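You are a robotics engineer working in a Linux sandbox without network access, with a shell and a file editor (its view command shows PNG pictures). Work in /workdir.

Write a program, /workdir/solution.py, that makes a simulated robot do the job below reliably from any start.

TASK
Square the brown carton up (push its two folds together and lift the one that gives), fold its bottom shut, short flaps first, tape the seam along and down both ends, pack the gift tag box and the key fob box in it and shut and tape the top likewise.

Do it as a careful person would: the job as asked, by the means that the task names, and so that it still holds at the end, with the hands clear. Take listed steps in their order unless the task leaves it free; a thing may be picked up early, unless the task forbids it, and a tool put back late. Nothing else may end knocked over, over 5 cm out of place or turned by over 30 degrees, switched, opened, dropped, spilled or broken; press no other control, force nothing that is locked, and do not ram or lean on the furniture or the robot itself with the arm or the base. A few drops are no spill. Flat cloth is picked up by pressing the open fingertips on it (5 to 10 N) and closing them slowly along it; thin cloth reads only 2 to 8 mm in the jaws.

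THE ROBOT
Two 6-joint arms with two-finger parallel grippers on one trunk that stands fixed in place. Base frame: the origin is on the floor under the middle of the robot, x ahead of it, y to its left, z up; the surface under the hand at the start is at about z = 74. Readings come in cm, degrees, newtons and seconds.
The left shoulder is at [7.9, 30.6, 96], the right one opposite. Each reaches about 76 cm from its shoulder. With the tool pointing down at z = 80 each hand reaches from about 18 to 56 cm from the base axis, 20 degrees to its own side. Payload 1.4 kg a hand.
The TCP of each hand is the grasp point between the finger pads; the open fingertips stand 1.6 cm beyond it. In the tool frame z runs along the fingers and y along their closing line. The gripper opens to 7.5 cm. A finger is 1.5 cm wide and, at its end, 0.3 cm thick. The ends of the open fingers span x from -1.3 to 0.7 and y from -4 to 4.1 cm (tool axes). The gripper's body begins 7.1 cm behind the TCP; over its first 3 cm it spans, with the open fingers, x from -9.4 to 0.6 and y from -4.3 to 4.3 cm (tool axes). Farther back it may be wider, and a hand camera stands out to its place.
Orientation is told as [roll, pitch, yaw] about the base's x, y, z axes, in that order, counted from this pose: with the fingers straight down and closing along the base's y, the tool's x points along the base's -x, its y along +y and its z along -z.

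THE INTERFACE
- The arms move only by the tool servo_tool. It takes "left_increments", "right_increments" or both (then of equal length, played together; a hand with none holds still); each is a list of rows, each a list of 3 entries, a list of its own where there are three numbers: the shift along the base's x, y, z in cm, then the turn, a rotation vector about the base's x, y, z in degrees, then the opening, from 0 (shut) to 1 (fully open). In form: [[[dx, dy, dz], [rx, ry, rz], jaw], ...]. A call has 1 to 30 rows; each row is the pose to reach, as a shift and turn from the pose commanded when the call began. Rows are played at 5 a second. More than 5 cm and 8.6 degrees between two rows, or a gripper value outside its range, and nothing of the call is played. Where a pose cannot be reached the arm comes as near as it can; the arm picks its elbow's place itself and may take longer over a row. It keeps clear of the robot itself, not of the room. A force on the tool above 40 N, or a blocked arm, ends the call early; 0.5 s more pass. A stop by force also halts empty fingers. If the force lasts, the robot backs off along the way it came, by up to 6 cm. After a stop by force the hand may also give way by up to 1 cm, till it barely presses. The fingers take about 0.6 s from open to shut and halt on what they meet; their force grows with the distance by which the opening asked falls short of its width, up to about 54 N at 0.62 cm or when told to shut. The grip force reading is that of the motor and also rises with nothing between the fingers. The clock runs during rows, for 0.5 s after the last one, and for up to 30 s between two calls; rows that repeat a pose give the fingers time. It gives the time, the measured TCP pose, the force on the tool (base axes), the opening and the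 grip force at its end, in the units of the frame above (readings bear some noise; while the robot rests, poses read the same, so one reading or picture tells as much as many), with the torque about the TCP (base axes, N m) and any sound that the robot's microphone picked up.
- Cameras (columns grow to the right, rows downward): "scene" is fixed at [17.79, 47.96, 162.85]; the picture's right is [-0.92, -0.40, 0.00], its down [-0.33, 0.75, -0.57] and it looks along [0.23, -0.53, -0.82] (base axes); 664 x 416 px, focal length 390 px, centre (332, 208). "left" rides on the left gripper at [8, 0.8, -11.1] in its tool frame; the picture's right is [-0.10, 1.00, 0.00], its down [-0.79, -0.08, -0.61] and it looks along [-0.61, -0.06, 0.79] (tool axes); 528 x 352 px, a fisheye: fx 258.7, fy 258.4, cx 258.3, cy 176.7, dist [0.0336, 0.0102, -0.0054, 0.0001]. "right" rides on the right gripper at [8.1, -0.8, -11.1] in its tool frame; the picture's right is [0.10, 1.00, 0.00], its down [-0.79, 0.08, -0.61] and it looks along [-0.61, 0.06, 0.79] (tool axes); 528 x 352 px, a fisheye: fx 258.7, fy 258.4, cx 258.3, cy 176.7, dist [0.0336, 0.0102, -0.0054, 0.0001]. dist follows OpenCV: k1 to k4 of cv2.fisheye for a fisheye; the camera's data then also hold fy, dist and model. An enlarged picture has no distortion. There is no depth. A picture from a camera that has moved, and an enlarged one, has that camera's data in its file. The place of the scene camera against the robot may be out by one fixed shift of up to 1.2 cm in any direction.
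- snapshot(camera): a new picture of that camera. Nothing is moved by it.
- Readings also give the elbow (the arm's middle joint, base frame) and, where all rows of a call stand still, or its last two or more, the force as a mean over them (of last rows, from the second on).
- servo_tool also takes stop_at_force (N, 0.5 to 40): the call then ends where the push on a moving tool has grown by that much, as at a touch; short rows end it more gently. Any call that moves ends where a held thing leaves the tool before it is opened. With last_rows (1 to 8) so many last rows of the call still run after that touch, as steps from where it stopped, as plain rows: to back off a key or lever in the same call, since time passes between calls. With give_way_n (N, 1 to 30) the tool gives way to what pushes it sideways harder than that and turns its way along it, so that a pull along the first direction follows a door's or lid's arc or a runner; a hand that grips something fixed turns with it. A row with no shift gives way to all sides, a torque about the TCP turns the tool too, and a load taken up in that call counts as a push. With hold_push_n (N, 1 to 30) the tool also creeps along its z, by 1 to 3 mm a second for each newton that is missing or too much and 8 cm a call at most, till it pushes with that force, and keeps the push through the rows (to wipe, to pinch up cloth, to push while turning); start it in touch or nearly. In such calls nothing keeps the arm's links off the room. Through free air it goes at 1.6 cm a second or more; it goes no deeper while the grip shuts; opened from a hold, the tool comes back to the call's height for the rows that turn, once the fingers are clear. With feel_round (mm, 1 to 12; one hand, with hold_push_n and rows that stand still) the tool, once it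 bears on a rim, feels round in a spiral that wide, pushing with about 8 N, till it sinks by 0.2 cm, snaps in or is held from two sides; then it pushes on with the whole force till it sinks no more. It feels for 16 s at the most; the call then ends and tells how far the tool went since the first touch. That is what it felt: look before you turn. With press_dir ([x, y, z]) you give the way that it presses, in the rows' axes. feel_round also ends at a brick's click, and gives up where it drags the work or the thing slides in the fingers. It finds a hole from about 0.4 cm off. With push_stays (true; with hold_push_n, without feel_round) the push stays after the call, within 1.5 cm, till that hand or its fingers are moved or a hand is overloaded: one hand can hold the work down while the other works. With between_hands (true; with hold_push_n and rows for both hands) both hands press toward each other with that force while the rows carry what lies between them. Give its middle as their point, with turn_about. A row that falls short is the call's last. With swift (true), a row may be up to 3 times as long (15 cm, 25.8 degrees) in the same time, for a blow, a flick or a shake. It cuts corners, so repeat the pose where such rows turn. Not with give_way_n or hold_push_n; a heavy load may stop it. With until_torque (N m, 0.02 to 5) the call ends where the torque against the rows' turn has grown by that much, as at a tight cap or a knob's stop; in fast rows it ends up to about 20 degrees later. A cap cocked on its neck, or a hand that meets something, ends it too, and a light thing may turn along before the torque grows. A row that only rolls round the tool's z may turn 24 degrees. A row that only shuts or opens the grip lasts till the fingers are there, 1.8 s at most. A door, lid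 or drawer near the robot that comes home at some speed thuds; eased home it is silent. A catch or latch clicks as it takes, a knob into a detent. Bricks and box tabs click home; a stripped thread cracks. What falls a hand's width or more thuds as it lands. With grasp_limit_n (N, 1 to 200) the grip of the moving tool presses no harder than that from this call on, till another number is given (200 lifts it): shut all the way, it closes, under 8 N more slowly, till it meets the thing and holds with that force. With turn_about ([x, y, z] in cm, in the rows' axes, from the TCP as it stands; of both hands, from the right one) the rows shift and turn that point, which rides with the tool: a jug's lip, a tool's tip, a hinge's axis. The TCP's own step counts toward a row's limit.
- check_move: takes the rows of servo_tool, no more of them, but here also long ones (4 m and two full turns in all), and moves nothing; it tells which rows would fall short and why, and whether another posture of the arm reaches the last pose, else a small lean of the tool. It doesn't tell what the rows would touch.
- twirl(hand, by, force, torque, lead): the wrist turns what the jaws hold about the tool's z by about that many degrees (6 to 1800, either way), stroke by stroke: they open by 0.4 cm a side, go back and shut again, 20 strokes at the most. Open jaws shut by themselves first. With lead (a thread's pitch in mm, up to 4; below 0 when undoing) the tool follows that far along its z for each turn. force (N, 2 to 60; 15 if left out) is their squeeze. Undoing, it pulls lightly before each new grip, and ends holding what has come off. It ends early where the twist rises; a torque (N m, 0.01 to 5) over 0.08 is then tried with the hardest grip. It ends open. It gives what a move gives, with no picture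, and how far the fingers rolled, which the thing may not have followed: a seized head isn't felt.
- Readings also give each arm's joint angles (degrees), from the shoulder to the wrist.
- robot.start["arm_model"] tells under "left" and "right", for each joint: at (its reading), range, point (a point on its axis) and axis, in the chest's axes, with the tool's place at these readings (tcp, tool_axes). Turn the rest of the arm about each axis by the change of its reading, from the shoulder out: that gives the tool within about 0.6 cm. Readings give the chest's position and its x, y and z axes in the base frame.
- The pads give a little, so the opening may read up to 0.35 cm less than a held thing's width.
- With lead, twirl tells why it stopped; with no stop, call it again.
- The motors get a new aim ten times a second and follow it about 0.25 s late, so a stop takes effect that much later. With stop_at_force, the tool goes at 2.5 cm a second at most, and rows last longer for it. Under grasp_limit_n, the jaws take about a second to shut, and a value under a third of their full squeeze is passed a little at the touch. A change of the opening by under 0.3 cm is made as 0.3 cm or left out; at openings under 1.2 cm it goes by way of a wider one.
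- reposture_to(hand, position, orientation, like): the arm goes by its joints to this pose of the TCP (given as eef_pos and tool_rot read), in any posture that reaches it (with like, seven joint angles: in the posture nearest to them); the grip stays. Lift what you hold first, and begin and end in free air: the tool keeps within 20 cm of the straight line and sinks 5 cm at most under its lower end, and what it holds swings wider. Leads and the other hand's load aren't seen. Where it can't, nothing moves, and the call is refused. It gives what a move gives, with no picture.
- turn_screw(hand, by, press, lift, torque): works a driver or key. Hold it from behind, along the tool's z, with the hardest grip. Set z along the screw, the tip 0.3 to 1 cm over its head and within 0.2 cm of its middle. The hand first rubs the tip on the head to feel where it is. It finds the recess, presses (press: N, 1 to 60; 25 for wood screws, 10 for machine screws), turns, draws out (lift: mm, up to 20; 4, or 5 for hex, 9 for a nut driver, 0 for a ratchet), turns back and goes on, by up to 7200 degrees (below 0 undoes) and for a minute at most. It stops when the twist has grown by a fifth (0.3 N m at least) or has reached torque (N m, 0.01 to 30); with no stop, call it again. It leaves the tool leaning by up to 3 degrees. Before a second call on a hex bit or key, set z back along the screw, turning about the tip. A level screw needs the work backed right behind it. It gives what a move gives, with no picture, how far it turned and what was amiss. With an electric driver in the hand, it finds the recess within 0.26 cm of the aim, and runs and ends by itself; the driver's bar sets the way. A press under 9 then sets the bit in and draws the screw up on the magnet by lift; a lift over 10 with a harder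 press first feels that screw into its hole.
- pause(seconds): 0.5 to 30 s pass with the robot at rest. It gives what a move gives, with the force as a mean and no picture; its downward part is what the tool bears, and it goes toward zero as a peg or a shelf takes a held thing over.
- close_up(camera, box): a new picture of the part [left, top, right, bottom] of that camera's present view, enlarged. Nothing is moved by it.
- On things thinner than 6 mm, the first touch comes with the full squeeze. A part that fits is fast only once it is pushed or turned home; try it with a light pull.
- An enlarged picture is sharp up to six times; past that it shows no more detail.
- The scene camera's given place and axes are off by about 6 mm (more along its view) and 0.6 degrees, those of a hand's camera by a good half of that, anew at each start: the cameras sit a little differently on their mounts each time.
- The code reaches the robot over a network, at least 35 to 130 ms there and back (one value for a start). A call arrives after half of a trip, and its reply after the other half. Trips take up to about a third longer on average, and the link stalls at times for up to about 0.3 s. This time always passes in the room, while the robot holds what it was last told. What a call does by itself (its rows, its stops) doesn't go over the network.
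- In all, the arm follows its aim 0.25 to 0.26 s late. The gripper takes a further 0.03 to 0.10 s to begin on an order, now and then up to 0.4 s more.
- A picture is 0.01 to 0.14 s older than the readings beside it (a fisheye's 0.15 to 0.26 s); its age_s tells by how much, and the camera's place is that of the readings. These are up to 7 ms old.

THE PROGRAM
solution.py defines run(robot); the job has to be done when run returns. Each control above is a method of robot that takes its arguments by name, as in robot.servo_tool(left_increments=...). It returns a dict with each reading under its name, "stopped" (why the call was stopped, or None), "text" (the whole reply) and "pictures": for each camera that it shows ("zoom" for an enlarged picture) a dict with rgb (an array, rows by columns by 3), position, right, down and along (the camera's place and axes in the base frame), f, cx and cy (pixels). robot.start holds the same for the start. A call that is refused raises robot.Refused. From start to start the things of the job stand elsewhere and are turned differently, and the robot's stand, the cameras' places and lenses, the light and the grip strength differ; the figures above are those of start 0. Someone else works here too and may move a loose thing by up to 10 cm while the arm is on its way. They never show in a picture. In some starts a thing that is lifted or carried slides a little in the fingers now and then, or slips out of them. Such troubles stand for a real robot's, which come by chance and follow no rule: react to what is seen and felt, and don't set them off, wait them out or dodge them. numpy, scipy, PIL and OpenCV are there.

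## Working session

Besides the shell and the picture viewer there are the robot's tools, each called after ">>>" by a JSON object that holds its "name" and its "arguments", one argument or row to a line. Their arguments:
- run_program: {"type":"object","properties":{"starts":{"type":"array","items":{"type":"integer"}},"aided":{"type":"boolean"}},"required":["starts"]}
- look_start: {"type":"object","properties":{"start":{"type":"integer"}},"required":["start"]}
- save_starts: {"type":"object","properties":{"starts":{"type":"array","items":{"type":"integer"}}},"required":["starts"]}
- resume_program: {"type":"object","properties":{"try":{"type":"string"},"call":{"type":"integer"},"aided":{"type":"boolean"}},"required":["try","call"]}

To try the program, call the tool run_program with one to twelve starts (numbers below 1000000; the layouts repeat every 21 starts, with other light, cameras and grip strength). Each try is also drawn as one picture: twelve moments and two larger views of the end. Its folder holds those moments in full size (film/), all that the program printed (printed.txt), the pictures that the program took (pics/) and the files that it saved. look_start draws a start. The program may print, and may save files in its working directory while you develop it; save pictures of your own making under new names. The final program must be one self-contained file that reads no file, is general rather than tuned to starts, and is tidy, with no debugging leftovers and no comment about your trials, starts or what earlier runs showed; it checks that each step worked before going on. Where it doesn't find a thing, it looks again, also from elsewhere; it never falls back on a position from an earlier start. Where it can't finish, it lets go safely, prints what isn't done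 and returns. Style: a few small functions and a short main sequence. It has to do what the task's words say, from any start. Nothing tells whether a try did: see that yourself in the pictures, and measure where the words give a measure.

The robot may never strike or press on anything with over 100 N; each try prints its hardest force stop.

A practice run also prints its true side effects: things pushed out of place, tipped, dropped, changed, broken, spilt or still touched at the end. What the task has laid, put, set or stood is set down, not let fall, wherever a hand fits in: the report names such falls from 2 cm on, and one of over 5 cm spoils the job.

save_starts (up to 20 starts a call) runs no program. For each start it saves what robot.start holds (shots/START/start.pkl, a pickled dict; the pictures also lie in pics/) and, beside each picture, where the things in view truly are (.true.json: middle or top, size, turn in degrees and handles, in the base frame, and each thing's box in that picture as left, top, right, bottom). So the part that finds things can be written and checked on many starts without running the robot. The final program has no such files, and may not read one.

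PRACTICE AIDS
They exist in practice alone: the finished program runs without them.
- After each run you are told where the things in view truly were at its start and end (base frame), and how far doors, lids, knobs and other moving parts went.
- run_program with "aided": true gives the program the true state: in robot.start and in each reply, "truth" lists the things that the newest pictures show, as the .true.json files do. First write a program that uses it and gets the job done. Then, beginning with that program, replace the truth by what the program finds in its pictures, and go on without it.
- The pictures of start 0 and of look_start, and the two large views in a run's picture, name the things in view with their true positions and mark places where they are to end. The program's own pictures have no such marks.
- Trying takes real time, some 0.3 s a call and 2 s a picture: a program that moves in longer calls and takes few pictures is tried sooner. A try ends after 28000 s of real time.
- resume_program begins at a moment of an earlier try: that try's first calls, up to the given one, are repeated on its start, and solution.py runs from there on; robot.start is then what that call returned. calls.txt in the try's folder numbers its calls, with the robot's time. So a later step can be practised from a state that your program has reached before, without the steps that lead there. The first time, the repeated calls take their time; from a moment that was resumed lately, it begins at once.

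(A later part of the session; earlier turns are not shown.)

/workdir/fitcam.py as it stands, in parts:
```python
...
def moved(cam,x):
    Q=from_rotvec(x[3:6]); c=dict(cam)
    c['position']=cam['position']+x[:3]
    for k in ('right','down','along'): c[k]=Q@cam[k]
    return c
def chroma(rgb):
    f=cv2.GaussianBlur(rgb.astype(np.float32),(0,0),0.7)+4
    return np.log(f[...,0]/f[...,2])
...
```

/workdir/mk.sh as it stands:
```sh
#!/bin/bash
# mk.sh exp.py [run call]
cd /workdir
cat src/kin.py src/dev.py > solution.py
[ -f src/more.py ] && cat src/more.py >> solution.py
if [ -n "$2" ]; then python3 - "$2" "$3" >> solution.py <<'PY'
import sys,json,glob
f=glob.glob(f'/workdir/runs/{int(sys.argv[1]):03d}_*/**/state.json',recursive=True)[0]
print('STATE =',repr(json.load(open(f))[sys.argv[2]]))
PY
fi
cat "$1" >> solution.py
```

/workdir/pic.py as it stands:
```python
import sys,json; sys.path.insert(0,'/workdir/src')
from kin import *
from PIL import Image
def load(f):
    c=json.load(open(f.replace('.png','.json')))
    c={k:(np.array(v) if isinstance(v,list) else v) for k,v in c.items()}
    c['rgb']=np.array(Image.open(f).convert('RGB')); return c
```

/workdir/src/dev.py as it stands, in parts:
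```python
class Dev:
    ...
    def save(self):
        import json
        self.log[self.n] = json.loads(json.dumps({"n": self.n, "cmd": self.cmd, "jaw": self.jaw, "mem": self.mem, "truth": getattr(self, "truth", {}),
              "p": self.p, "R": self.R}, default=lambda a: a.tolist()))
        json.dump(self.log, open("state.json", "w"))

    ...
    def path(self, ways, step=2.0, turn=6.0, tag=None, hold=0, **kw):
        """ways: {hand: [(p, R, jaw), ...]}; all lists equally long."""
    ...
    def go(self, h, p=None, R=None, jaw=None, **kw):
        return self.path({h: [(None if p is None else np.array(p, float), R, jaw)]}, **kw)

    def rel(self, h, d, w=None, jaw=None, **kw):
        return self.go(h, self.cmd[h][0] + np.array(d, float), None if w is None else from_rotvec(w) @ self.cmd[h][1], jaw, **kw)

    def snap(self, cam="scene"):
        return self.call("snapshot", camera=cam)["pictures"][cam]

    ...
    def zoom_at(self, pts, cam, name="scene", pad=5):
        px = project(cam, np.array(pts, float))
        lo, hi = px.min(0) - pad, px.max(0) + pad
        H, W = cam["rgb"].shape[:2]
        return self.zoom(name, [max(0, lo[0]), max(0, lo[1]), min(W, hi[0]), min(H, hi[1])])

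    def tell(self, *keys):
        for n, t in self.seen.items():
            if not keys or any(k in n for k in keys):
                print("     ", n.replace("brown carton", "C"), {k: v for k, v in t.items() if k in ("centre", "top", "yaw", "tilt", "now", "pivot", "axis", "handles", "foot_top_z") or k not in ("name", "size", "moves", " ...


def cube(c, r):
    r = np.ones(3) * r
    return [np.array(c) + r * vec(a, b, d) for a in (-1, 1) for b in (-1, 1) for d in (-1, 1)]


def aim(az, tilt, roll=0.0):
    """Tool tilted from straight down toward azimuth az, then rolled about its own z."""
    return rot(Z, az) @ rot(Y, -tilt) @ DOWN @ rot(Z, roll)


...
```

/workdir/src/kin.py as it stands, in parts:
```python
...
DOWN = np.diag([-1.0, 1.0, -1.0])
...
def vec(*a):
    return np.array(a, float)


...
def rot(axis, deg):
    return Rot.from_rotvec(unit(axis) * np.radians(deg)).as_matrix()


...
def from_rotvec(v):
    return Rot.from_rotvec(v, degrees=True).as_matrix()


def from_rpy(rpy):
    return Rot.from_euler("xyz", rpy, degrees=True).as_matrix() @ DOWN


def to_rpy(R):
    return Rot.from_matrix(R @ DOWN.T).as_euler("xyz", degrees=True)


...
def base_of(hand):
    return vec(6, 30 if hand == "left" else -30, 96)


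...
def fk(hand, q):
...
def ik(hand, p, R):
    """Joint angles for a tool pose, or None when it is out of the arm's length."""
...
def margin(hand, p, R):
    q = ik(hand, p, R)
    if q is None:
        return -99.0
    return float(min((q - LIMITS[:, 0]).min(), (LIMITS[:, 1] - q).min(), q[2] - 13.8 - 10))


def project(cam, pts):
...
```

View /workdir/tmp/m.png

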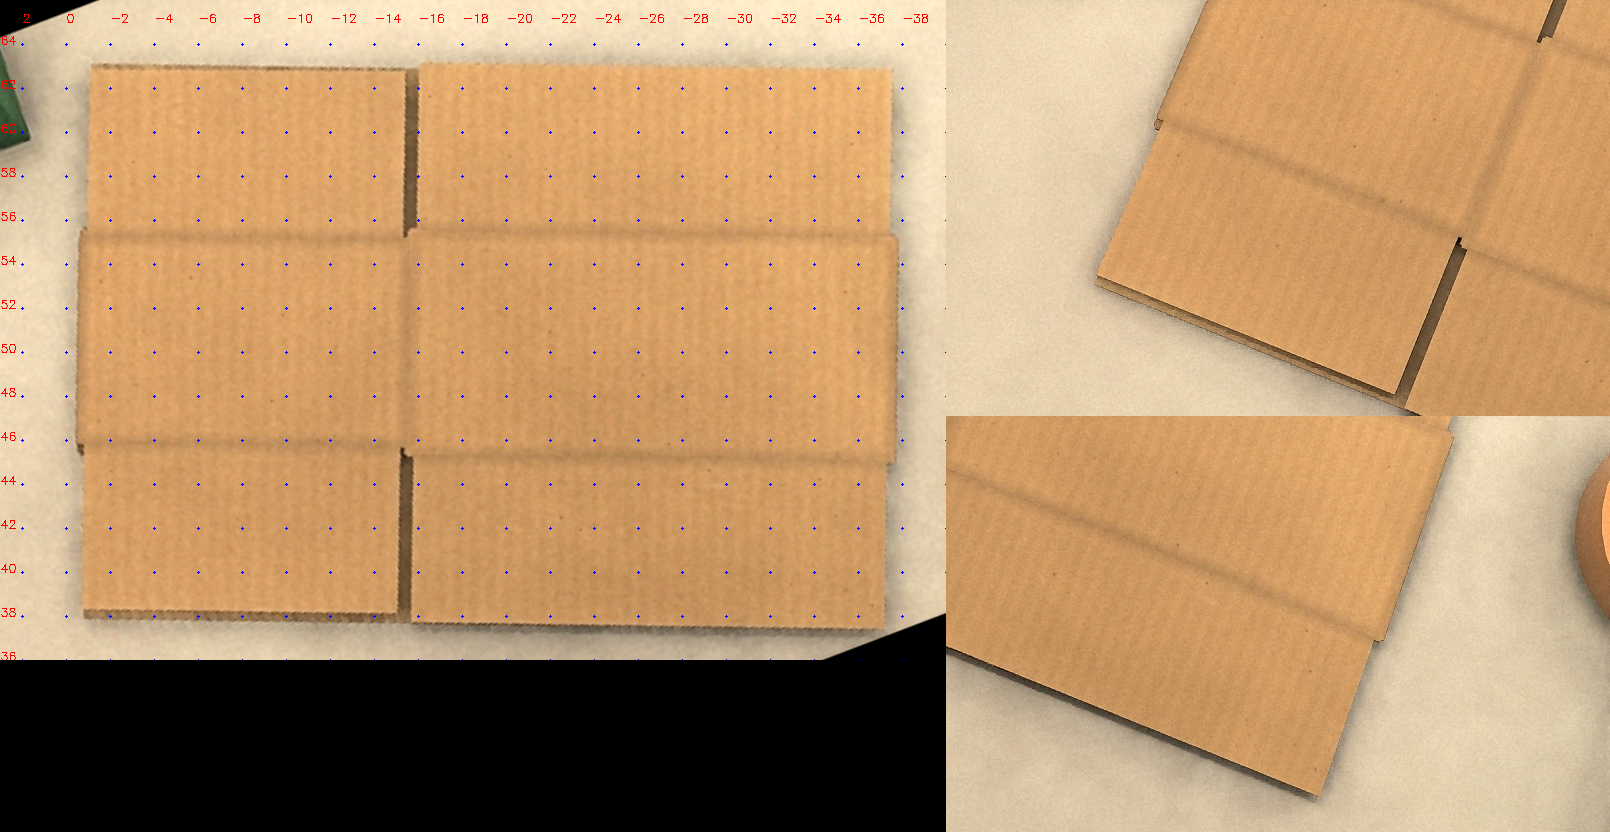

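```bash
cd /workdir; cat > fit2.py <<'EOF'
from fitcam import *
import glob
def flat_edges(c,yaw):
    c=np.array(c); u=rot(Z,yaw)@X; v=np.cross(Z,u)
    P=lambda a,b,z:c*[1,1,0]+u*a+v*b+Z*z
    E=[(P(-10.7,-12.65,74.3),P(3.3,-12.65,74.3),-v),(P(4.3,-12.65,75.25),P(25.7,-12.65,75.25),-v),
       (P(-10.7,12.3,74.7),P(3.7,12.3,75.15),v),(P(4.3,12.65,75.25),P(25.7,12.65,75.25),v),
       (P(-11,-4.7,74.7),P(-11,4.7,74.7),-u),(P(-10.7,-12.3,74.7),P(-10.7,-5,74.7),-u),(P(-10.7,12.3,74.7),P(-10.7,5,74.7),-u),
       (P(26,-5,75.2),P(26,5,75.2),u),(P(25.7,-12.6,75.2),P(25.7,-5,75.2),u),(P(25.7,12.6,75.2),P(25.7,5,75.2),u)]
    pts=[];nr=[]
    for a,b,n in E:
        for t in np.linspace(0.05,0.95,int(np.linalg.norm(b-a))): pts.append(a+(b-a)*t); nr.append(n)
    return np.array(pts),np.array(nr)
def fit(cam,pts,nr,x0,p,sig=(2,2,2,8,8,8)):
    def mv(x):
        Q=from_rotvec(x[3:]); return moved(cam,np.r_[x[:3]+Q@(cam['position']-p)+p-cam['position'],x[3:]])
    lum=cv2.GaussianBlur(cam['rgb'].astype(np.float32),(0,0),0.6)
    ch=lum[...,0]-lum[...,2]; chn=chroma(cam['rgb']); lum=lum[...,0]; x=x0
    for w in (20,12,8,5,3,2):
        c=mv(x); a=project(c,pts); n=project(c,pts+nr*0.1)-a; n/=np.linalg.norm(n,axis=1)[:,None]
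        s=np.arange(-w,w+.01,0.2); q=a[:,None]+n[:,None]*s[None,:,None]
        g=lambda im,o:map_coordinates(im,[(q+n[:,None]*o)[...,1]-.5,(q+n[:,None]*o)[...,0]-.5],order=1,cval=np.nan)
        sc=np.nan_to_num((g(ch,-1)-g(ch,1))*(g(lum,7)>60)*(g(chn,-2.5)-g(chn,8)>0.25))
        k=sc.argmax(1); ok=sc.max(1)>10; tg=q[np.arange(len(a)),k]
        def res(x): return np.r_[((project(mv(x),pts)-tg)*n).sum(1)[ok],x/np.array(sig)]
        r=least_squares(res,x,loss='cauchy',f_scale=max(0.7,w/5)); x=r.x
    return x,ok.sum(),np.median(abs(r.fun[:-6])) if ok.any() else 0,mv(x)
data=[]
for run,c in (('008_start6',[51.2,-11.2,74.2]),('008_start13',[45.3,-11.9,74.2])):
    pts,nr=flat_edges(c,-90); ims=[]
    for h in ('right','left'):
        x=np.zeros(6); R0=DOWN
        for f in sorted(glob.glob(f'runs/{run}/pics/*_{h}.png'))[1:]:
            cam=load(f)
            s=1 if h=='right' else -1
            Rc=np.column_stack([cam['right'],cam['down'],cam['along']])
            d0=pickle.load(open(f'shots/{run.split("start")[1]}/start.pkl','rb')); c0=d0['pictures'][h]; T0=from_rpy(d0[h+'_tool_rot'])
            M=T0.T@np.column_stack([c0['right'],c0['down'],c0['along']]); o=T0.T@(c0['position']-d0[h+'_eef_pos'])
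            R=Rc@np.linalg.inv(M); R=Rot.from_matrix(R).as_matrix(); p=cam['position']-R@o
            x,n,e,c2=fit(cam,pts,nr,np.r_[0,0,0,R@R0.T@x[3:]],p); R0=R
            q=ik(h,p,R)
            print(run,h[0],q.round(0),'dp',x[:3],'tool dp',R.T@x[:3],'w',x[3:].round(1),'tool w',(R.T@x[3:]).round(1),n,round(e,2))
            data.append((run,h,q,p,R,x,n,e))
            im=cam['rgb'].copy()
            for a in project(c2,pts): cv2.circle(im,tuple(int(v) for v in a),1,(0,255,0),-1)
            ims.append(cv2.resize(im,None,fx=.6,fy=.6,interpolation=cv2.INTER_AREA))
    Image.fromarray(np.vstack([np.hstack(ims[i*5:i*5+5]) for i in range(5)])).save('tmp/m.png')
pickle.dump(data,open('tmp/cal.pkl','wb'))
EOF
python3 fit2.py | cut -c5-
```

```text
start6 r [18. 19. 88. 53.  1.  2.] dp [-0.32  0.41  0.27] tool dp [ 0.1   0.48 -0.32] w [ 0.7 -2.3 -2. ] tool w [ 0.6 -2.4  1.9] 80 0.2
start6 r [13. 17. 92. 51. -0. 38.] dp [0.03 0.37 0.33] tool dp [ 0.04  0.42 -0.27] w [ 0.6 -2.  -1.9] tool w [-0.9 -1.9  1.8] 81 0.17
start6 r [ 22.  18.  92.  51.   2. -33.] dp [-1.84  1.94 -0.12] tool dp [-0.54  2.6  -0.31] w [-1.3 -4.9 -4.4] tool w [ 5.8 -0.9  3.3] 71 0.14
start6 r [18. 19. 89. 52.  1.  2.] dp [-0.56  0.55  0.3 ] tool dp [ 0.26  0.68 -0.42] w [ 0.6 -2.5 -1.9] tool w [ 0.7 -2.6  1.8] 82 0.25
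start6 r [11. 37. 69. 74.  0. 80.] dp [0.38 0.16 0.07] tool dp [ 0.02  0.41 -0.07] w [-0.  -2.  -1.8] tool w [-1.8 -0.7  1.9] 71 0.13
start6 r [ 22.  39.  67.  75.   0. -78.] dp [-0.29  0.03  0.12] tool dp [-0.08  0.28 -0.12] w [ 0.3 -2.4 -1.9] tool w [2.5 0.1 1.9] 67 0.18
start6 r [ 24. -11. 135.  17.   6.   7.] dp [-1.05  1.66  0.36] tool dp [ 0.21  1.88 -0.65] w [-0.  -2.7 -3.2] tool w [ 2.6 -2.6  2. ] 79 0.2
start6 r [-13.  10. 114.  44. -33. -69.] dp [-0.49 -0.63 -0.33] tool dp [ 0.83  0.11 -0.19] w [ 0.9 -2.4 -1.2] tool w [ 2. -2.  0.] 81 0.3
start6 r [  -9.   37.   73.   75.  -30. -100.] dp [-0.39 -0.37  0.03] tool dp [ 0.31  0.39 -0.22] w [-0.7 -1.8 -1.9] tool w [2.5 0.7 0.7] 84 0.21
start6 r [34. 44. 61. 63. 22. 61.] dp [-0.14  0.51 -0.  ] tool dp [ 0.34  0.38 -0.16] w [ 1.2 -2.9 -1.9] tool w [-1.4 -1.9  2.8] 85 0.14
start6 r [44. 21. 93. 55. 22. 61.] dp [-0.8   0.72 -0.71] tool dp [1.2  0.4  0.23] w [ 0.6 -3.9 -1.2] tool w [-1.2 -3.4  1.9] 102 0.31
start6 r [  5. -18. 162. -13. -12. -10.] dp [-0.72 -0.49  0.62] tool dp [ 0.07 -0.22 -1.05] w [ 0.4 -2.  -0.9] tool w [ 0.9 -2.   0.3] 17 0.16
start6 r [  5.  -6. 145.  -3. -10.  69.] dp [ 0.15 -0.52  1.  ] tool dp [-0.65  0.57 -0.73] w [ 2.2 -1.1 -1.2] tool w [-1.8  0.   2. ] 67 0.29
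start6 r [ 25.  -8. 146.  -3.   3. -76.] dp [-0.07 -2.86  2.03] tool dp [ 2.49 -1.14 -2.18] w [3.2 0.8 0.3] tool w [-0.1 -2.6  2.1] 62 0.15
start6 r [18. 19. 89. 52.  1.  2.] dp [-0.16  0.43  0.28] tool dp [-0.06  0.45 -0.28] w [ 0.7 -2.1 -1.9] tool w [ 0.5 -2.2  1.9] 78 0.18
start6 l [-46.  31.  80.  34.  -3.  -5.] dp [-0.08  0.64 -1.38] tool dp [1.18 0.45 0.86] w [ 2.2 -0.5  1.9] tool w [-2.8  1.  -0.4] 85 0.19
start6 l [-49.  31.  82.  32.  -5.  32.] dp [-0.81 -0.99 -1.49] tool dp [-0.18 -1.51  1.24] w [ 3.5 -1.9  3.5] tool w [-3.5  4.  -0.6] 77 0.19
start6 l [-42.  29.  85.  31.  -2. -41.] dp [ 0.44 -0.06 -0.59] tool dp [-0.12  0.2   0.7 ] w [3.8 1.8 1.8] tool w [-4.3  1.4 -0.5] 84 0.31
start6 l [-45.  31.  80.  34.  -3.  -5.] dp [-0.16  0.7  -1.56] tool dp [1.37 0.44 0.94] w [ 1.9 -0.9  2. ] tool w [-2.9  0.5 -0.5] 91 0.19
start6 l [-46.  11. 113.  16.  -4.  -5.] dp [ 0.78 -2.14 -6.08] tool dp [ 2.39 -1.13  5.93] w [ 3.9 -7.7  5.2] tool w [-9.4 -3.4  1.1] 47 0.41
start6 l [-28.  31.  83.  39.  30.  44.] dp [-0.07  0.26 -1.09] tool dp [ 0.91 -0.03  0.66] w [2.9 1.3 1.5] tool w [-0.4  3.1 -1.6] 105 0.23
start6 l [-66.  37.  86.  25. -33. -41.] dp [ 0.4   0.46 -0.55] tool dp [0.2  0.55 0.57] w [ 2.2 -0.4  1.5] tool w [-2.6  0.2  0.5] 63 0.26
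start6 l [-55.  25. 107.  -0. -11.  71.] dp [ -0.66  -1.56 -12.99] tool dp [ 0.07 -9.7   8.8 ] w [-17.3   0.3   3.4] tool w [ -9.7  -7.9 -12.4] 52 0.28
start6 l [-42.  23. 110.  -3.  -2. -81.] dp [-0.32  0.85 -3.17] tool dp [0.08 2.95 1.46] w [ 2.2 -3.3  0.4] tool w [ 0.6 -2.9  2.7] 67 0.23
start6 l [-45.  31.  80.  34.  -3.  -5.] dp [ 0.01 -1.42 -1.51] tool dp [ 0.13 -1.08  1.77] w [ 3.7 -0.6  2.4] tool w [-4.   1.9 -0.1] 66 0.13
start13 r [18. 19. 88. 53.  1.  3.] dp [ 0.28 -0.28 -0.44] tool dp [-0.04 -0.34  0.48] w [ 1.5  0.4 -1.2] tool w [-1.1  0.   1.6] 68 0.19
start13 r [14. 17. 92. 50. -0. 38.] dp [ 0.41  0.11 -0.44] tool dp [-0.2   0.16  0.56] w [ 0.6  0.8 -1.5] tool w [0.2 0.6 1.7] 74 0.19
start13 r [ 22.  18.  92.  51.   2. -33.] dp [-0.09  0.15 -0.3 ] tool dp [0.01 0.23 0.27] w [ 1.   0.3 -1.6] tool w [-0.4 -0.3  1.8] 65 0.17
start13 r [18. 19. 89. 52.  1.  2.] dp [ 0.33 -0.35 -0.41] tool dp [-0.07 -0.42  0.46] w [ 1.6  0.6 -1. ] tool w [-1.3  0.1  1.5] 68 0.18
start13 r [11. 37. 68. 74.  0. 80.] dp [-0.27 -0.37 -0.46] tool dp [-0.25 -0.39  0.46] w [ 0.5 -0.1 -1.4] tool w [-0.2  0.5  1.4] 72 0.18
start13 r [ 22.  39.  67.  75.   0. -78.] dp [ 0.03  0.5  -0.73] tool dp [-0.49 -0.12  0.72] w [ 0.3  1.  -1.6] tool w [-0.9 -0.5  1.6] 59 0.2
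start13 r [ 23. -12. 136.  17.   5.   6.] dp [ 0.38 -0.36 -0.27] tool dp [-0.04 -0.44  0.38] w [ 1.9  0.5 -0.3] tool w [-1.3 -0.   1.5] 75 0.18
start13 r [-13.  10. 114.  44. -33. -69.] dp [0.91 0.46 0.26] tool dp [-0.85 -0.56  0.28] w [ 1.   2.2 -0.5] tool w [-1.6  0.3  1.8] 90 0.21
start13 r [  -9.   38.   72.   75.  -30. -100.] dp [ 0.51  0.59 -0.3 ] tool dp [-0.36 -0.5   0.55] w [ 1.2  1.7 -1.3] tool w [-0.8 -1.2  2. ] 80 0.26
start13 r [34. 45. 60. 64. 22. 62.] dp [-0.45 -0.7  -0.54] tool dp [ 0.26 -0.83  0.48] w [ 0.9 -1.1 -0.7] tool w [-0.9 -0.5  1.1] 73 0.16
start13 r [43. 21. 94. 54. 22. 61.] dp [-0.06 -0.46 -0.93] tool dp [ 0.3  -0.45  0.88] w [ 0.3 -0.7 -1.3] tool w [ 0.1 -0.5  1.4] 90 0.2
start13 r [  5. -17. 162. -14. -12. -10.] dp [0.82 0.19 0.97] tool dp [-1.28 -0.1   0.02] w [-0.6  3.5  0.5] tool w [-0.8  3.5  0.1] 36 0.2
start13 r [  5.  -6. 145.  -4. -11.  69.] dp [ 0.31 -0.21 -0.4 ] tool dp [-0.28 -0.18  0.44] w [ 1.5  0.7 -0.7] tool w [0.1 0.6 1.7] 66 0.22
start13 r [ 25.  -7. 147.  -4.   3. -76.] dp [ 0.41  0.03 -0.3 ] tool dp [ 0.09 -0.09  0.49] w [1.8 1.4 0. ] tool w [-1.  -1.4  1.5] 59 0.16
start13 r [18. 19. 89. 52.  1.  2.] dp [ 0.17 -0.18 -0.43] tool dp [ 0.04 -0.22  0.45] w [ 1.5  0.3 -0.9] tool w [-1.1 -0.1  1.4] 68 0.17
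start13 l [-46.  31.  80.  34.  -3.  -5.] dp [ 0.13  1.44 -1.25] tool dp [1.39 1.19 0.55] w [ 0.2  1.8 -1.1] tool w [1.5 1.5 0.3] 83 0.16
start13 l [-49.  31.  82.  32.  -6.  32.] dp [ 0.44  0.65 -0.99] tool dp [0.98 0.19 0.77] w [ 1.2  2.5 -0.7] tool w [2.5 1.5 0.2] 77 0.2
start13 l [-42.  30.  84.  31.  -2. -42.] dp [-1.24  0.93 -0.69] tool dp [ 1.33  1.   -0.31] w [ 1.2  1.5 -0.7] tool w [-0.9  1.8  0.6] 74 0.14
start13 l [-45.  31.  80.  34.  -3.  -5.] dp [ 0.    1.45 -1.29] tool dp [1.49 1.12 0.52] w [ 0.2  1.5 -0.9] tool w [1.2 1.3 0.2] 85 0.15
start13 l [-46.  11. 113.  16.  -4.  -4.] dp [ 0.17  1.08 -0.93] tool dp [1.03 0.94 0.35] w [ 0.8  2.3 -1.2] tool w [1.5 2.3 0.4] 77 0.22
start13 l [-28.  31.  83.  38.  30.  44.] dp [ 0.27  0.63 -0.51] tool dp [0.77 0.38 0.03] w [-0.4  2.4 -0.9] tool w [ 2.4  0.1 -0.8] 105 0.2
start13 l [-66.  36.  86.  25. -33. -41.] dp [ 1.31  1.2  -0.29] tool dp [-0.47  1.5   0.87] w [ 2.   5.5 -0.8] tool w [0.1 5.8 0.9] 41 0.18
start13 l [-54.  25. 107.  -1. -11.  71.] dp [ 0.08  0.27 -1.21] tool dp [ 0.43 -0.94  0.7 ] w [ 2.   1.1 -1.2] tool w [ 2.2 -0.   1.3] 87 0.19
start13 l [-42.  23. 110.  -3.  -2. -81.] dp [ 1.38 -5.04 -0.43] tool dp [ 2.48 -2.95  3.56] w [17.2  8.1  0.1] tool w [-17.9  -2.1   5.9] 39 0.38
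start13 l [-45.  32.  80.  34.  -3.  -5.] dp [-0.  0. -0.] tool dp [ 0. -0. -0.] w [ 0.  0. -0.] tool w [ 0.  0. -0.] 0 0
```

View /workdir/tmp/m.png

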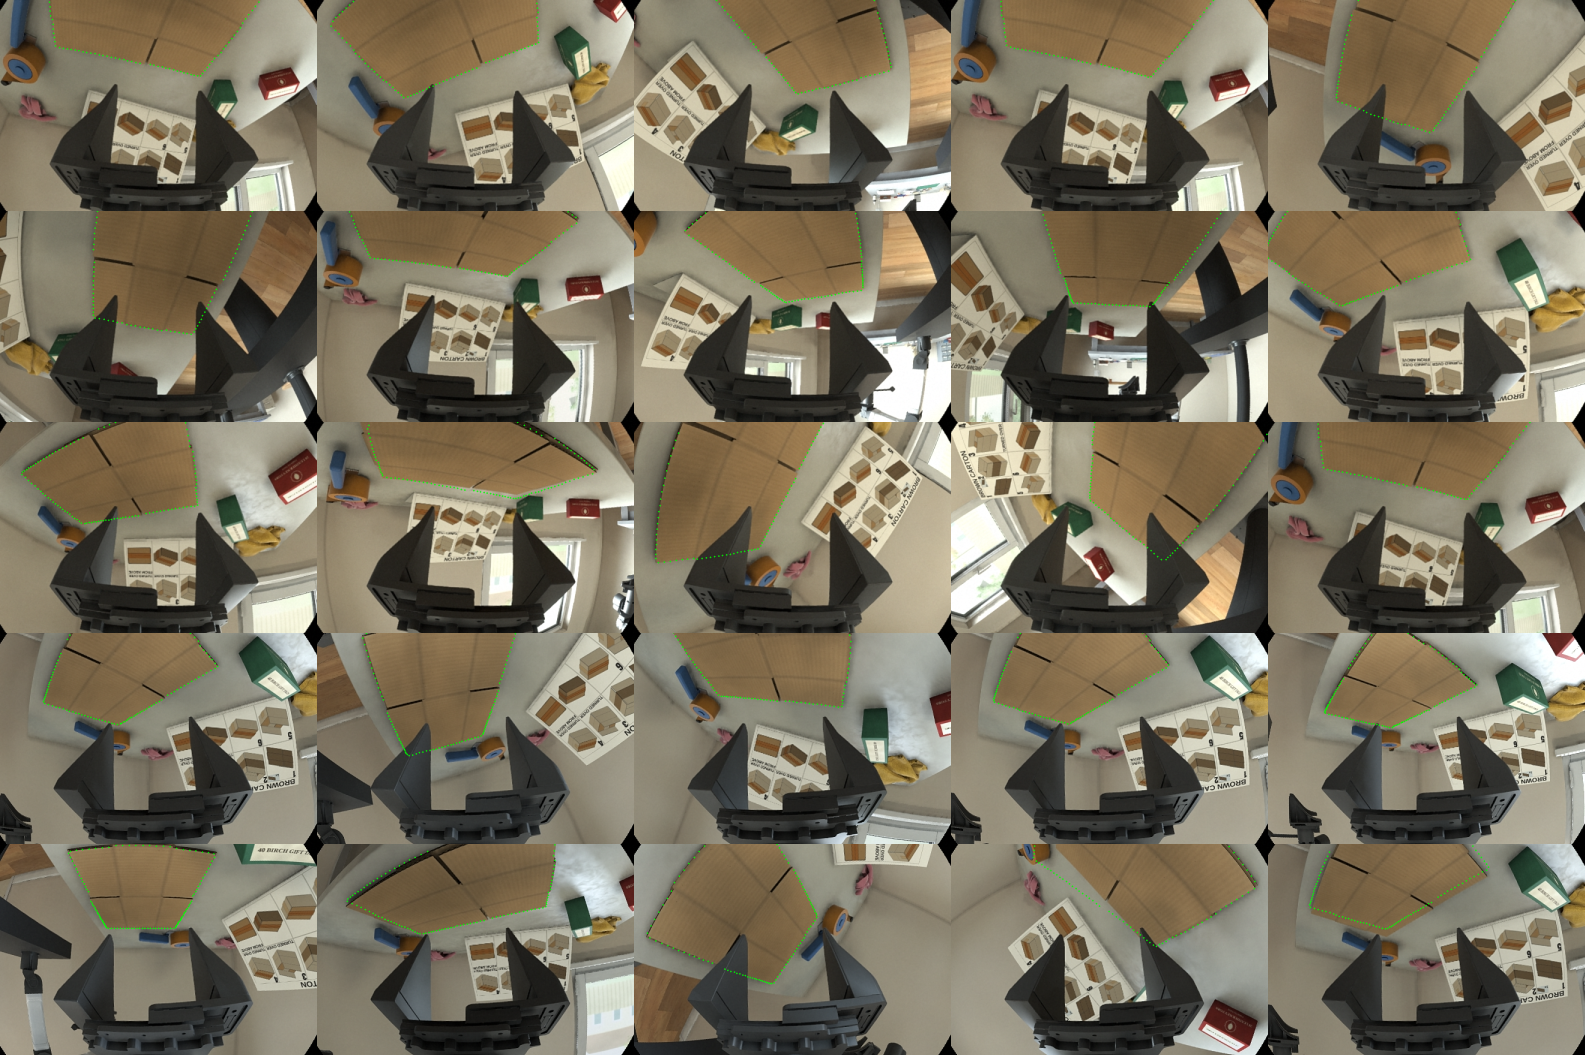

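```bash
cd /workdir; cat > fit3.py <<'EOF'
from fitcam import *
import glob,re
src=open('fit2.py').read(); exec(src[src.index('def flat_edges'):src.index('def fit(')])
def fastrot(k,a):
    c,s=np.cos(np.radians(a)),np.sin(np.radians(a))
    return np.array([[[1,0,0],[0,c,-s],[0,s,c]],[[c,0,s],[0,1,0],[-s,0,c]],[[c,-s,0],[s,c,0],[0,0,1]]][k])
def fk2(hand,q):
    R=fastrot(2,q[0]); p=base_of(hand)+R@vec(2,0,0); P=[p]
    R=R@fastrot(1,q[1]); p=p+R@vec(0,0,26.4); P.append(p)
    R=R@fastrot(1,q[2]-90); p=p+R@vec(24.5,0,6); P.append(p)
    R=R@fastrot(1,q[3]); p=p+R@vec(7.4,0,0); P.append(p)
    R=R@fastrot(2,-q[4])@fastrot(0,q[5])@np.array([[0,0,1],[0,1,0],[-1,0,0.]])
    return p+R@vec(4.4,0,16.63),R,np.array(P)
def grav(h,q):
    p,R,P=fk2(h,q); a=fastrot(2,q[0])@Y
    ms=[(1.47,(P[0]+P[1])/2),(1.0,(P[1]+P[2])/2),(0.47,P[2]),(0.4,P[3]),(0.8,P[3]+R[:,2]*7)]
    return np.array([sum(np.cross(c-P[j],-Z*m*9.8)@a for m,c in ms[j:])/100 for j in range(3)])
def truecam(h,v,x):
    q=v['q']+x[:6]; q[1:4]+=v['g']*x[12:15]
    p,R,_=fk2(h,q); c=dict(v['cam']); Rc=R@from_rotvec(x[9:12])@v['M']
    c['position']=p+R@(v['o']+x[6:9]); c['right'],c['down'],c['along']=Rc.T; c['f']=c['f']*(1+x[15]); c['fy']=c['fy']*(1+x[15])
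    return c,p,R
def search(v,c,pts,nr,w):
    a=project(c,pts); n=project(c,pts+nr*0.1)-a; n/=np.linalg.norm(n,axis=1)[:,None]
    s=np.arange(-w,w+.01,0.2); q=a[:,None]+n[:,None]*s[None,:,None]
    g=lambda im,o:map_coordinates(im,[(q+n[:,None]*o)[...,1]-.5,(q+n[:,None]*o)[...,0]-.5],order=1,cval=np.nan)
    sc=np.nan_to_num((g(v['ch'],-1)-g(v['ch'],1))*(g(v['lum'],7)>60)*(g(v['chn'],-2.5)-g(v['chn'],8)>0.25))
    k=sc.argmax(1); ok=sc.max(1)>10; tg=q[np.arange(len(a)),k]
    return ok,tg,n
out={}
for run,c in (('008_start6',[51.2,-11.2,74.2]),('008_start13',[45.3,-11.9,74.2])):
    pts,nr=flat_edges(c,-90)
    for h in ('right','left'):
        V=[]
        d0=pickle.load(open(f'shots/{run.split("start")[1]}/start.pkl','rb')); c0=d0['pictures'][h]; T0=from_rpy(d0[h+'_tool_rot'])
        M=T0.T@np.column_stack([c0['right'],c0['down'],c0['along']]); o=T0.T@(c0['position']-d0[h+'_eef_pos'])
        for f in sorted(glob.glob(f'runs/{run}/pics/*_{h}.png'))[1:]:
            cam=load(f); Rc=np.column_stack([cam['right'],cam['down'],cam['along']])
            R=Rot.from_matrix(Rc@np.linalg.inv(M)).as_matrix(); p=cam['position']-R@o
            lum=cv2.GaussianBlur(cam['rgb'].astype(np.float32),(0,0),0.6); q=ik(h,p,R)
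            V.append(dict(cam=cam,q=q,g=grav(h,q),M=M,o=o,p=p,R=R,ch=lum[...,0]-lum[...,2],lum=lum[...,0],chn=chroma(cam['rgb'])))
        for name,sig in (('offs',[2]*6+[.3]*3+[.4]*3+[1e-4]*3+[1e-5]),('sag',[2]*6+[.3]*3+[.4]*3+[.3]*3+[.01])):
            x=np.zeros(16)
            for w in (25,15,8,5,3,3):
                S=[search(v,truecam(h,v,x)[0],pts,nr,w) for v in V]
                res=lambda x:np.concatenate([((project(truecam(h,v,x)[0],pts)-tg)*n).sum(1)[ok]*.5 for v,(ok,tg,n) in zip(V,S)]+[x/sig])
                r=least_squares(res,x,loss='soft_l1',f_scale=max(.5,w/8),x_scale=sig,max_nfev=8); x=r.x
            print(run,h,name,'dq',x[:6],'mount',x[6:12],'sag',x[12:15],'f',round(x[15],4),'px',np.percentile(abs(r.fun[:-16])*2,[50,90]))
        print('   tcp errs',' '.join(str((truecam(h,v,x)[1]-v['p']).round(1)) for v in V[::2]))
        out[run,h]=x
pickle.dump(out,open('tmp/cal2.pkl','wb'))
EOF
time python3 fit3.py
```

```text
008_start6 right offs dq [ 0.02 -0.53  0.57 -1.58  0.15  1.85] mount [ 0.32  0.28 -0.32  0.31 -0.24 -0.02] sag [ 0. -0. -0.] f 0.0 px [0.87 2.78]
008_start6 right sag dq [ 0.07 -2.35  2.4  -2.64  0.18  1.88] mount [-0.03  0.25 -0.14  0.25 -0.06 -0.01] sag [ 0.13 -0.09  0.11] f -0.0086 px [0.38 1.06]
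   tcp errs [0.2 0.2 0. ] [0.1 0.2 0. ] [ 0.5  0.1 -0.2] [0.  0.2 0.3] [ 0.1 -0.  -0.2] [0.2 0.3 0. ] [-0.   0.   0.6] [0.2 0.2 0. ]
008_start6 left offs dq [-0.12  0.07  0.85  0.8  -2.23 -0.87] mount [-0.17 -0.16  0.59 -0.23  0.27  0.01] sag [-0. -0.  0.] f 0.0 px [0.67 1.72]
008_start6 left sag dq [-0.06  1.95  0.04  1.9  -2.18 -0.92] mount [ 0.06 -0.26  0.27 -0.35  0.15  0.02] sag [-0.1  -0.13  0.19] f 0.007 px [0.46 1.3 ]
   tcp errs [ 0.   0.7 -0.6] [ 0.1  0.7 -0.7] [ 0.   0.7 -0.8] [ 0.2  0.7 -0.4] [ 0.3  0.5 -1.1]
008_start13 right offs dq [-0.73  0.22 -0.14  0.38 -1.29  0.79] mount [-0.2  -0.26  0.49 -0.12 -0.31  0.08] sag [ 0.  0. -0.] f -0.0 px [0.4  1.17]
008_start13 right sag dq [-0.65 -0.64  0.31  0.18 -1.19  0.84] mount [-0.41 -0.29  0.85 -0.22 -0.31  0.09] sag [ 0.05 -0.02  0.34] f -0.0094 px [0.36 0.89]
   tcp errs [-0.2 -0.1 -0. ] [-0.2 -0.1 -0.1] [-0.  -0.1  0.1] [-0.2 -0.1 -0. ] [-0.2 -0.1  0.1] [-0.1 -0.2 -0. ] [-0.2 -0.1  0.1] [-0.2 -0.1 -0. ]
008_start13 left offs dq [ 1.4   1.3  -0.46  1.7   2.38  1.3 ] mount [-0.12  0.51 -0.01  0.24 -0.05 -0.03] sag [-0. -0.  0.] f -0.0 px [0.49 1.18]
008_start13 left sag dq [1.35 1.28 0.28 1.54 2.27 1.24] mount [-0.2   0.45  0.18  0.2  -0.08 -0.03] sag [-0.01 -0.12  0.3 ] f -0.0051 px [0.39 1.1 ]
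   tcp errs [ 0.   0.8 -1. ] [-0.   0.8 -1. ] [-0.1  0.7 -1. ] [ 0.3  0.9 -1.3] [ 0.   0.8 -1.3]
real	0m6.640s
user	0m12.506s
sys	0m0.140s
```

```bash
cd /workdir
cat > src/more.py <<'EOF'

CAL = {6: {"right": [0.07, -0.53, 0.57, -1.58, 0.18, 1.87], "left": [-0.1, 0.6, 0.2, 1.0, -2.2, -0.9]},
       13: {"right": [-0.7, 0.2, -0.14, 0.4, -1.25, 0.8], "left": [1.4, 1.3, -0.46, 1.7, 2.35, 1.3]}}
SID = 6


def to_read(h, p, R):
    q = ik(h, np.array(p, float), R)
    assert q is not None, ("unreachable", h, p, to_rpy(R))
    assert margin(h, np.array(p, float), R) > 0, ("limit", h, p, q)
    return fk(h, q - CAL[SID][h])[:2]


def to_true(h, p, R):
    return fk(h, ik(h, np.array(p, float), R) + CAL[SID][h])[:2]


def tgo(d, h, p, R, jaw=None, **kw):
    return d.go(h, *to_read(h, p, R), jaw, **kw)


def tpath(d, ways, **kw):
    return d.path({h: [(*to_read(h, w[0], w[1]), w[2] if len(w) > 2 else None) for w in ws] for h, ws in ways.items()}, **kw)


def touch(d, h, direction=-Z, depth=3.0, step=0.4, lag=0.45):
    for k in range(int(depth / step)):
        d.rel(h, np.array(direction) * step, step=0.2)
        e = (d.cmd[h][0] - d.p[h]) @ direction
        if e > lag:
            break
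    return d.p[h].copy()


def look_pose(target, az, elev, dist, h="left"):
    """Tool pose whose camera looks at target from that direction."""
    along = rot(Z, az) @ rot(Y, elev) @ X
    R = aim(az, 90 - elev - 37.6)
    return np.array(target, float) - along * dist - R @ vec(8, 0, -11.1), R


ROLLER = vec(23.55, -3.35, 0)


def gun_axes(u, alpha):
    a = np.radians(alpha)
    xg, yg = -np.cos(a) * u - np.sin(a) * Z, -np.sin(a) * u + np.cos(a) * Z
    return np.column_stack([xg, yg, np.cross(xg, yg)])


def gun_tool(roller, G, grasp):
    gp, gR = grasp
    return np.array(roller, float) + G @ (np.array(gp) - ROLLER), G @ np.array(gR)

EOF
cat > exp/e5.py <<'EOF'
def run(robot):
    d = Dev(robot)
    sc = robot.start["pictures"]["scene"]
    d.mem["sc"] = {k: v for k, v in sc.items() if k != "rgb"}
    g = d.truth["blue tape gun"]
    G = rot(Z, g["yaw"]); o = np.array(g["handles"][0])
    grasp = (vec(2.5, 0, -0.7), aim(0, 45))
    d.mem["grasp"] = grasp
    p, R = o + G @ grasp[0], G @ grasp[1]
    tgo(d, "right", p + vec(-3, 0, 10), R, 0.6)
    tgo(d, "right", p + vec(0, 0, 3), R)
    tgo(d, "right", p, R, step=1, tag="at")
    d.snap("right")
    d.go("right", jaw=0, hold=5, tag="shut")
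    d.tell("gun")
    for k in range(4):
        d.rel("right", [0, 0, 1.5], step=0.75, tag="up")
        d.tell("gun")
    d.snap("right")
    d.zoom_at(cube(o + vec(6, 0, 6), [20, 8, 6]), sc)
    d.tell("gun")
EOF
./mk.sh exp/e5.py
```

```text
(no output)
```

>>> {"name": "run_program", "arguments": {
  "starts": [6],
  "aided": true
}}

```text
start 6: the program ran to its end; ended at 12 s after 11 calls; force stops 0; side effects: tape gun was pushed out of place; tape gun is still touched; picture: runs/009_start6/film.png
truly, at the start (base frame, cm): brown carton middle [51.2, -11.2, 74.2], turned -90.0 degrees; gift tag box middle [60.7, 9.0, 77.7], turned -160.0 degrees; brown carton inside top [46.7, -11.2, 81.8], turned -90.0 degrees; key fob box middle [51.6, 20.3, 77.0], turned -180.0 degrees; brown carton back bottom flap middle [42.3, -26.2, 75.1], turned to 0.0 degrees (shut 90.0, open 0.0); blue tape gun middle [52.2, -50.2, 76.9], turned 0.0 degrees; brown carton back wall middle [51.2, -26.2, 75.1], turned to 178.0 degrees (shut 90.0, open 0.0)
truly, at the end (base frame, cm): brown carton middle [51.2, -11.2, 74.2], turned -90.0 degrees; gift tag box middle [60.7, 9.0, 77.7], turned -160.0 degrees; brown carton inside top [46.7, -11.2, 81.8], turned -90.0 degrees; key fob box middle [51.6, 20.3, 77.0], turned -180.0 degrees; blue tape gun middle [50.0, -49.5, 79.0], turned -1.0 degrees; brown carton right bottom flap middle [42.7, -29.7, 74.4], turned to -0.0 degrees (shut 90.0, open 0.0); brown carton right wall middle [51.2, -29.7, 74.4], turned to 2.0 degrees (shut 90.0, open 0.0); brown carton back bottom flap middle [42.3, -26.2, 75.1], turned to 0.0 degrees (shut 90.0, open 0.0); brown carton back wall middle [51.2, -26.2, 75.1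], turned to 178.0 degrees (shut 90.0, open 0.0); brown carton right top flap middle [59.7, -29.7, 74.4], turned to -0.0 degrees (shut 90.0, open 0.0); brown carton back top flap middle [60.1, -26.2, 75.1], turned to 0.0 degrees (shut 90.0, open 0.0); brown carton front bottom flap middle [42.3, -11.2, 74.2], turned to 0.0 degrees (shut 90.0, open 0.0); brown carton left bottom flap middle [42.7, -7.7, 74.8], turned to 0.0 degrees (shut 90.0, open 0.0); brown carton front top flap middle [60.1, -11.2, 74.2], turned to 0.0 degrees (shut 90.0, open 0.0); brown carton left wall middle [51.2, -7.7, 74.8], turned to 2.0 degrees (shut 90.0, open 0.0)
truly, parts that move: brown carton back bottom flap turns from 90 (shut) to 0 (open) degrees: 0 at the start, 0 to 0 on the way, 0 at the end; brown carton back wall turns from 90 (shut) to 0 (open) degrees: 178 at the start, 178 to 178 on the way, 178 at the end; brown carton back top flap turns from 90 (shut) to 0 (open) degrees: 0 at the start, 0 to 0 on the way, 0 at the end; brown carton front bottom flap turns from 90 (shut) to 0 (open) degrees: 0 at the start, 0 to 0 on the way, 0 at the end; brown carton front top flap turns from 90 (shut) to 0 (open) degrees: 0 at the start, 0 to 0 on the way, 0 at the end; brown carton left bottom flap turns from 90 (shut) to 0 (open) degrees: 0 at the start, 0 to 0 on the way, 0 at the end; brown carton left wall turns from 90 (shut) to 0 (open) degrees: 2 at the start, 2 to 2 on the way, 2 at the end; brown carton right bottom flap turns from 90 (shut) to 0 (open) degrees: -0 at the start, -0 to -0 on the way, -0 at the end
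[3] at r p [ 44.94 -51.82  75.86] rpy [ -0.4 -44.2   1.8] err [-0.07  0.02  0.09] [ 0.  -0.4  0.1] F [-1.3, -0.5, 1.4] T [0.01, 0.04, 0.02] gap 4.5 0.0 
[5] shut r p [ 44.92 -51.84  75.84] rpy [ -0.6 -44.    1.9] err [-0.09  0.    0.07] [-0.1 -0.2  0.1] F [-0.7, 0.0, 1.1] T [0.03, 0.14, 0.02] gap 2.18 50.2 
      blue tape gun {'centre': [52.2, -50.3, 76.9], 'yaw': 0.0, 'tilt': 0, 'foot_top_z': [74.0, 79.8], 'handles': [[42.8, -52.1, 76.9]]}
[6] up r p [ 44.56 -51.59  76.38] rpy [ -0.  -42.8   1.6] err [-0.45  0.25 -0.89] [0.3 1.  0.2] F [-0.8, 0.1, -4.8] T [-0.18, -0.14, -0.01] gap 2.18 50.4 
      blue tape gun {'centre': [51.8, -50.1, 77.2], 'yaw': 0.0, 'tilt': 1, 'foot_top_z': [74.0, 80.4], 'handles': [[42.4, -51.8, 77.4]]}
[7] up r p [ 43.81 -51.32  77.19] rpy [  1.4 -41.    0.3] err [-1.2   0.52 -1.58] [ 1.3  2.9 -0.1] F [-0.5, -0.7, -4.2] T [-0.13, 0.12, 0.07] gap 2.18 50.2 
      blue tape gun {'centre': [51.1, -49.7, 77.8], 'yaw': 0.0, 'tilt': 3, 'foot_top_z': [73.9, 81.6], 'handles': [[41.8, -51.5, 78.2]]}
[8] up r p [ 43.08 -50.96  78.06] rpy [  2.7 -39.1  -0.8] err [-1.93  0.88 -2.21] [ 2.3  4.8 -0.4] F [0.3, -1.2, -4.9] T [-0.06, 0.21, 0.03] gap 2.18 49.9 
      blue tape gun {'centre': [50.4, -49.4, 78.4], 'yaw': 0.0, 'tilt': 6, 'foot_top_z': [73.9, 82.9], 'handles': [[41.1, -51.1, 79.1]]}
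[9] up r p [ 42.71 -50.86  78.95] rpy [  2.7 -37.6  -1.2] err [-2.3   0.98 -2.82] [ 2.3  6.2 -0.8] F [-0.6, 0.2, -5.6] T [-0.1, 0.35, 0.04] gap 2.18 49.9 
      blue tape gun {'centre': [49.9, -49.5, 79.0], 'yaw': -1.0, 'tilt': 7, 'foot_top_z': [74.1, 83.9], 'handles': [[40.6, -51.1, 80.0]]}
      blue tape gun {'centre': [50.0, -49.5, 79.0], 'yaw': -1.0, 'tilt': 7, 'foot_top_z': [74.1, 84.0], 'handles': [[40.6, -51.1, 80.0]]}
```

```bash
cd /workdir; cat >> src/more.py <<'EOF'

def qerr(d, h):
    return ik(h, *d.cmd[h]) - ik(h, d.p[h], d.R[h])


def jac(h, q, point):
    p, R, P = fk(h, q)
    a = rot(Z, q[0]) @ Y
    a5 = -(rot(Z, q[0]) @ rot(Y, q[1] + q[2] - 90 + q[3]) @ Z)
    axes = [Z, a, a, a, a5, R[:, 2]]
    org = [base_of(h), P[0], P[1], P[2], P[3], P[3]]
    return np.array([np.cross(x, point - o) for x, o in zip(axes, org)]) / 100, np.array(axes)

EOF
cat > exp/e6.py <<'EOF'
def run(robot):
    d = Dev(robot)
    grasp = d.mem["grasp"]
    log = []
    def rec(tag):
        q = ik("right", d.p["right"], d.R["right"])
        g = d.truth["blue tape gun"]
        p, R = to_true("right", d.p["right"], d.R["right"])
        print(tag, "q", q.round(0), "qerr", qerr(d, "right"), "F", d.r["right_force"], "gun in tool", R.T @ (g["centre"] - p), R.T @ (g["handles"][0] - p))
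        log.append((q, qerr(d, "right"), d.r["right_force"], d.r["right_ft_torque"]))
    rec("a")
    d.rel("right", [-3, 0, 12]); rec("b")
    tgo(d, "right", [38, -40, 97], aim(0, 45)); rec("c")
    for roller, u, al in (([56, -20, 88], 0, 45), ([45, -20, 88], 0, 45), ([48, -20, 85], 0, 80), ([48, -20, 85], -30, 80), ([48, -20, 88], -30, 45), ([56, -20, 88], 0, 30), ([56, -20, 88], 0, 45)):
        tgo(d, "right", *gun_tool(roller, gun_axes(rot(Z, u) @ -X, al), grasp), hold=3); rec("d")
    d.snap(); d.snap("right")
    import pickle; pickle.dump(log, open("log.pkl", "wb"))
EOF
./mk.sh exp/e6.py 9 11;  python3 - <<'EOF'
exec(open('/workdir/solution.py').read())
grasp=STATE['mem']['grasp']
for roller, u, al in (([56, -20, 88], 0, 45), ([45, -20, 88], 0, 45), ([48, -20, 85], 0, 80), ([48, -20, 85], -30, 80), ([48, -20, 88], -30, 45), ([56, -20, 88], 0, 30), ([56, -20, 88], 0, 45)):
    p,R=gun_tool(roller, gun_axes(rot(Z, u) @ -X, al), grasp); print(p,ik('right',p,R))
EOF
cat runs/009_start6/calls.txt | tail -3
```

```text
[ 43.48 -19.3  105.25] [ -7.57   0.73 115.08  25.36 -50.07  81.65]
[ 32.48 -19.3  105.25] [-11.57 -23.45 133.53  35.08 -52.47  76.54]
[ 47.64 -19.3  106.31] [ -5.93  29.02  67.62  79.33 -45.73  81.62]
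[ 48.04 -19.22 106.31] [ -2.31   4.79 101.73  41.35 -34.68 123.82]
[ 37.51 -13.14 105.25] [ 20.56 -30.23 142.51   7.79  -3.62 123.17]
[ 39.45 -19.3  101.43] [ -9.13  -8.46 140.75  -6.61 -52.68  82.48]
[ 43.48 -19.3  105.25] [ -7.57   0.73 115.08  25.36 -50.07  81.65]
9 12.0 s servo_tool
10 12.1 s snapshot
11 12.2 s close_up
```

```bash
cd /workdir; sed -i 's/, -30, 80/, -15, 80/; s/, -30, 45/, -15, 45/' exp/e6.py; ./mk.sh exp/e6.py 9 11
```

```text
(no output)
```

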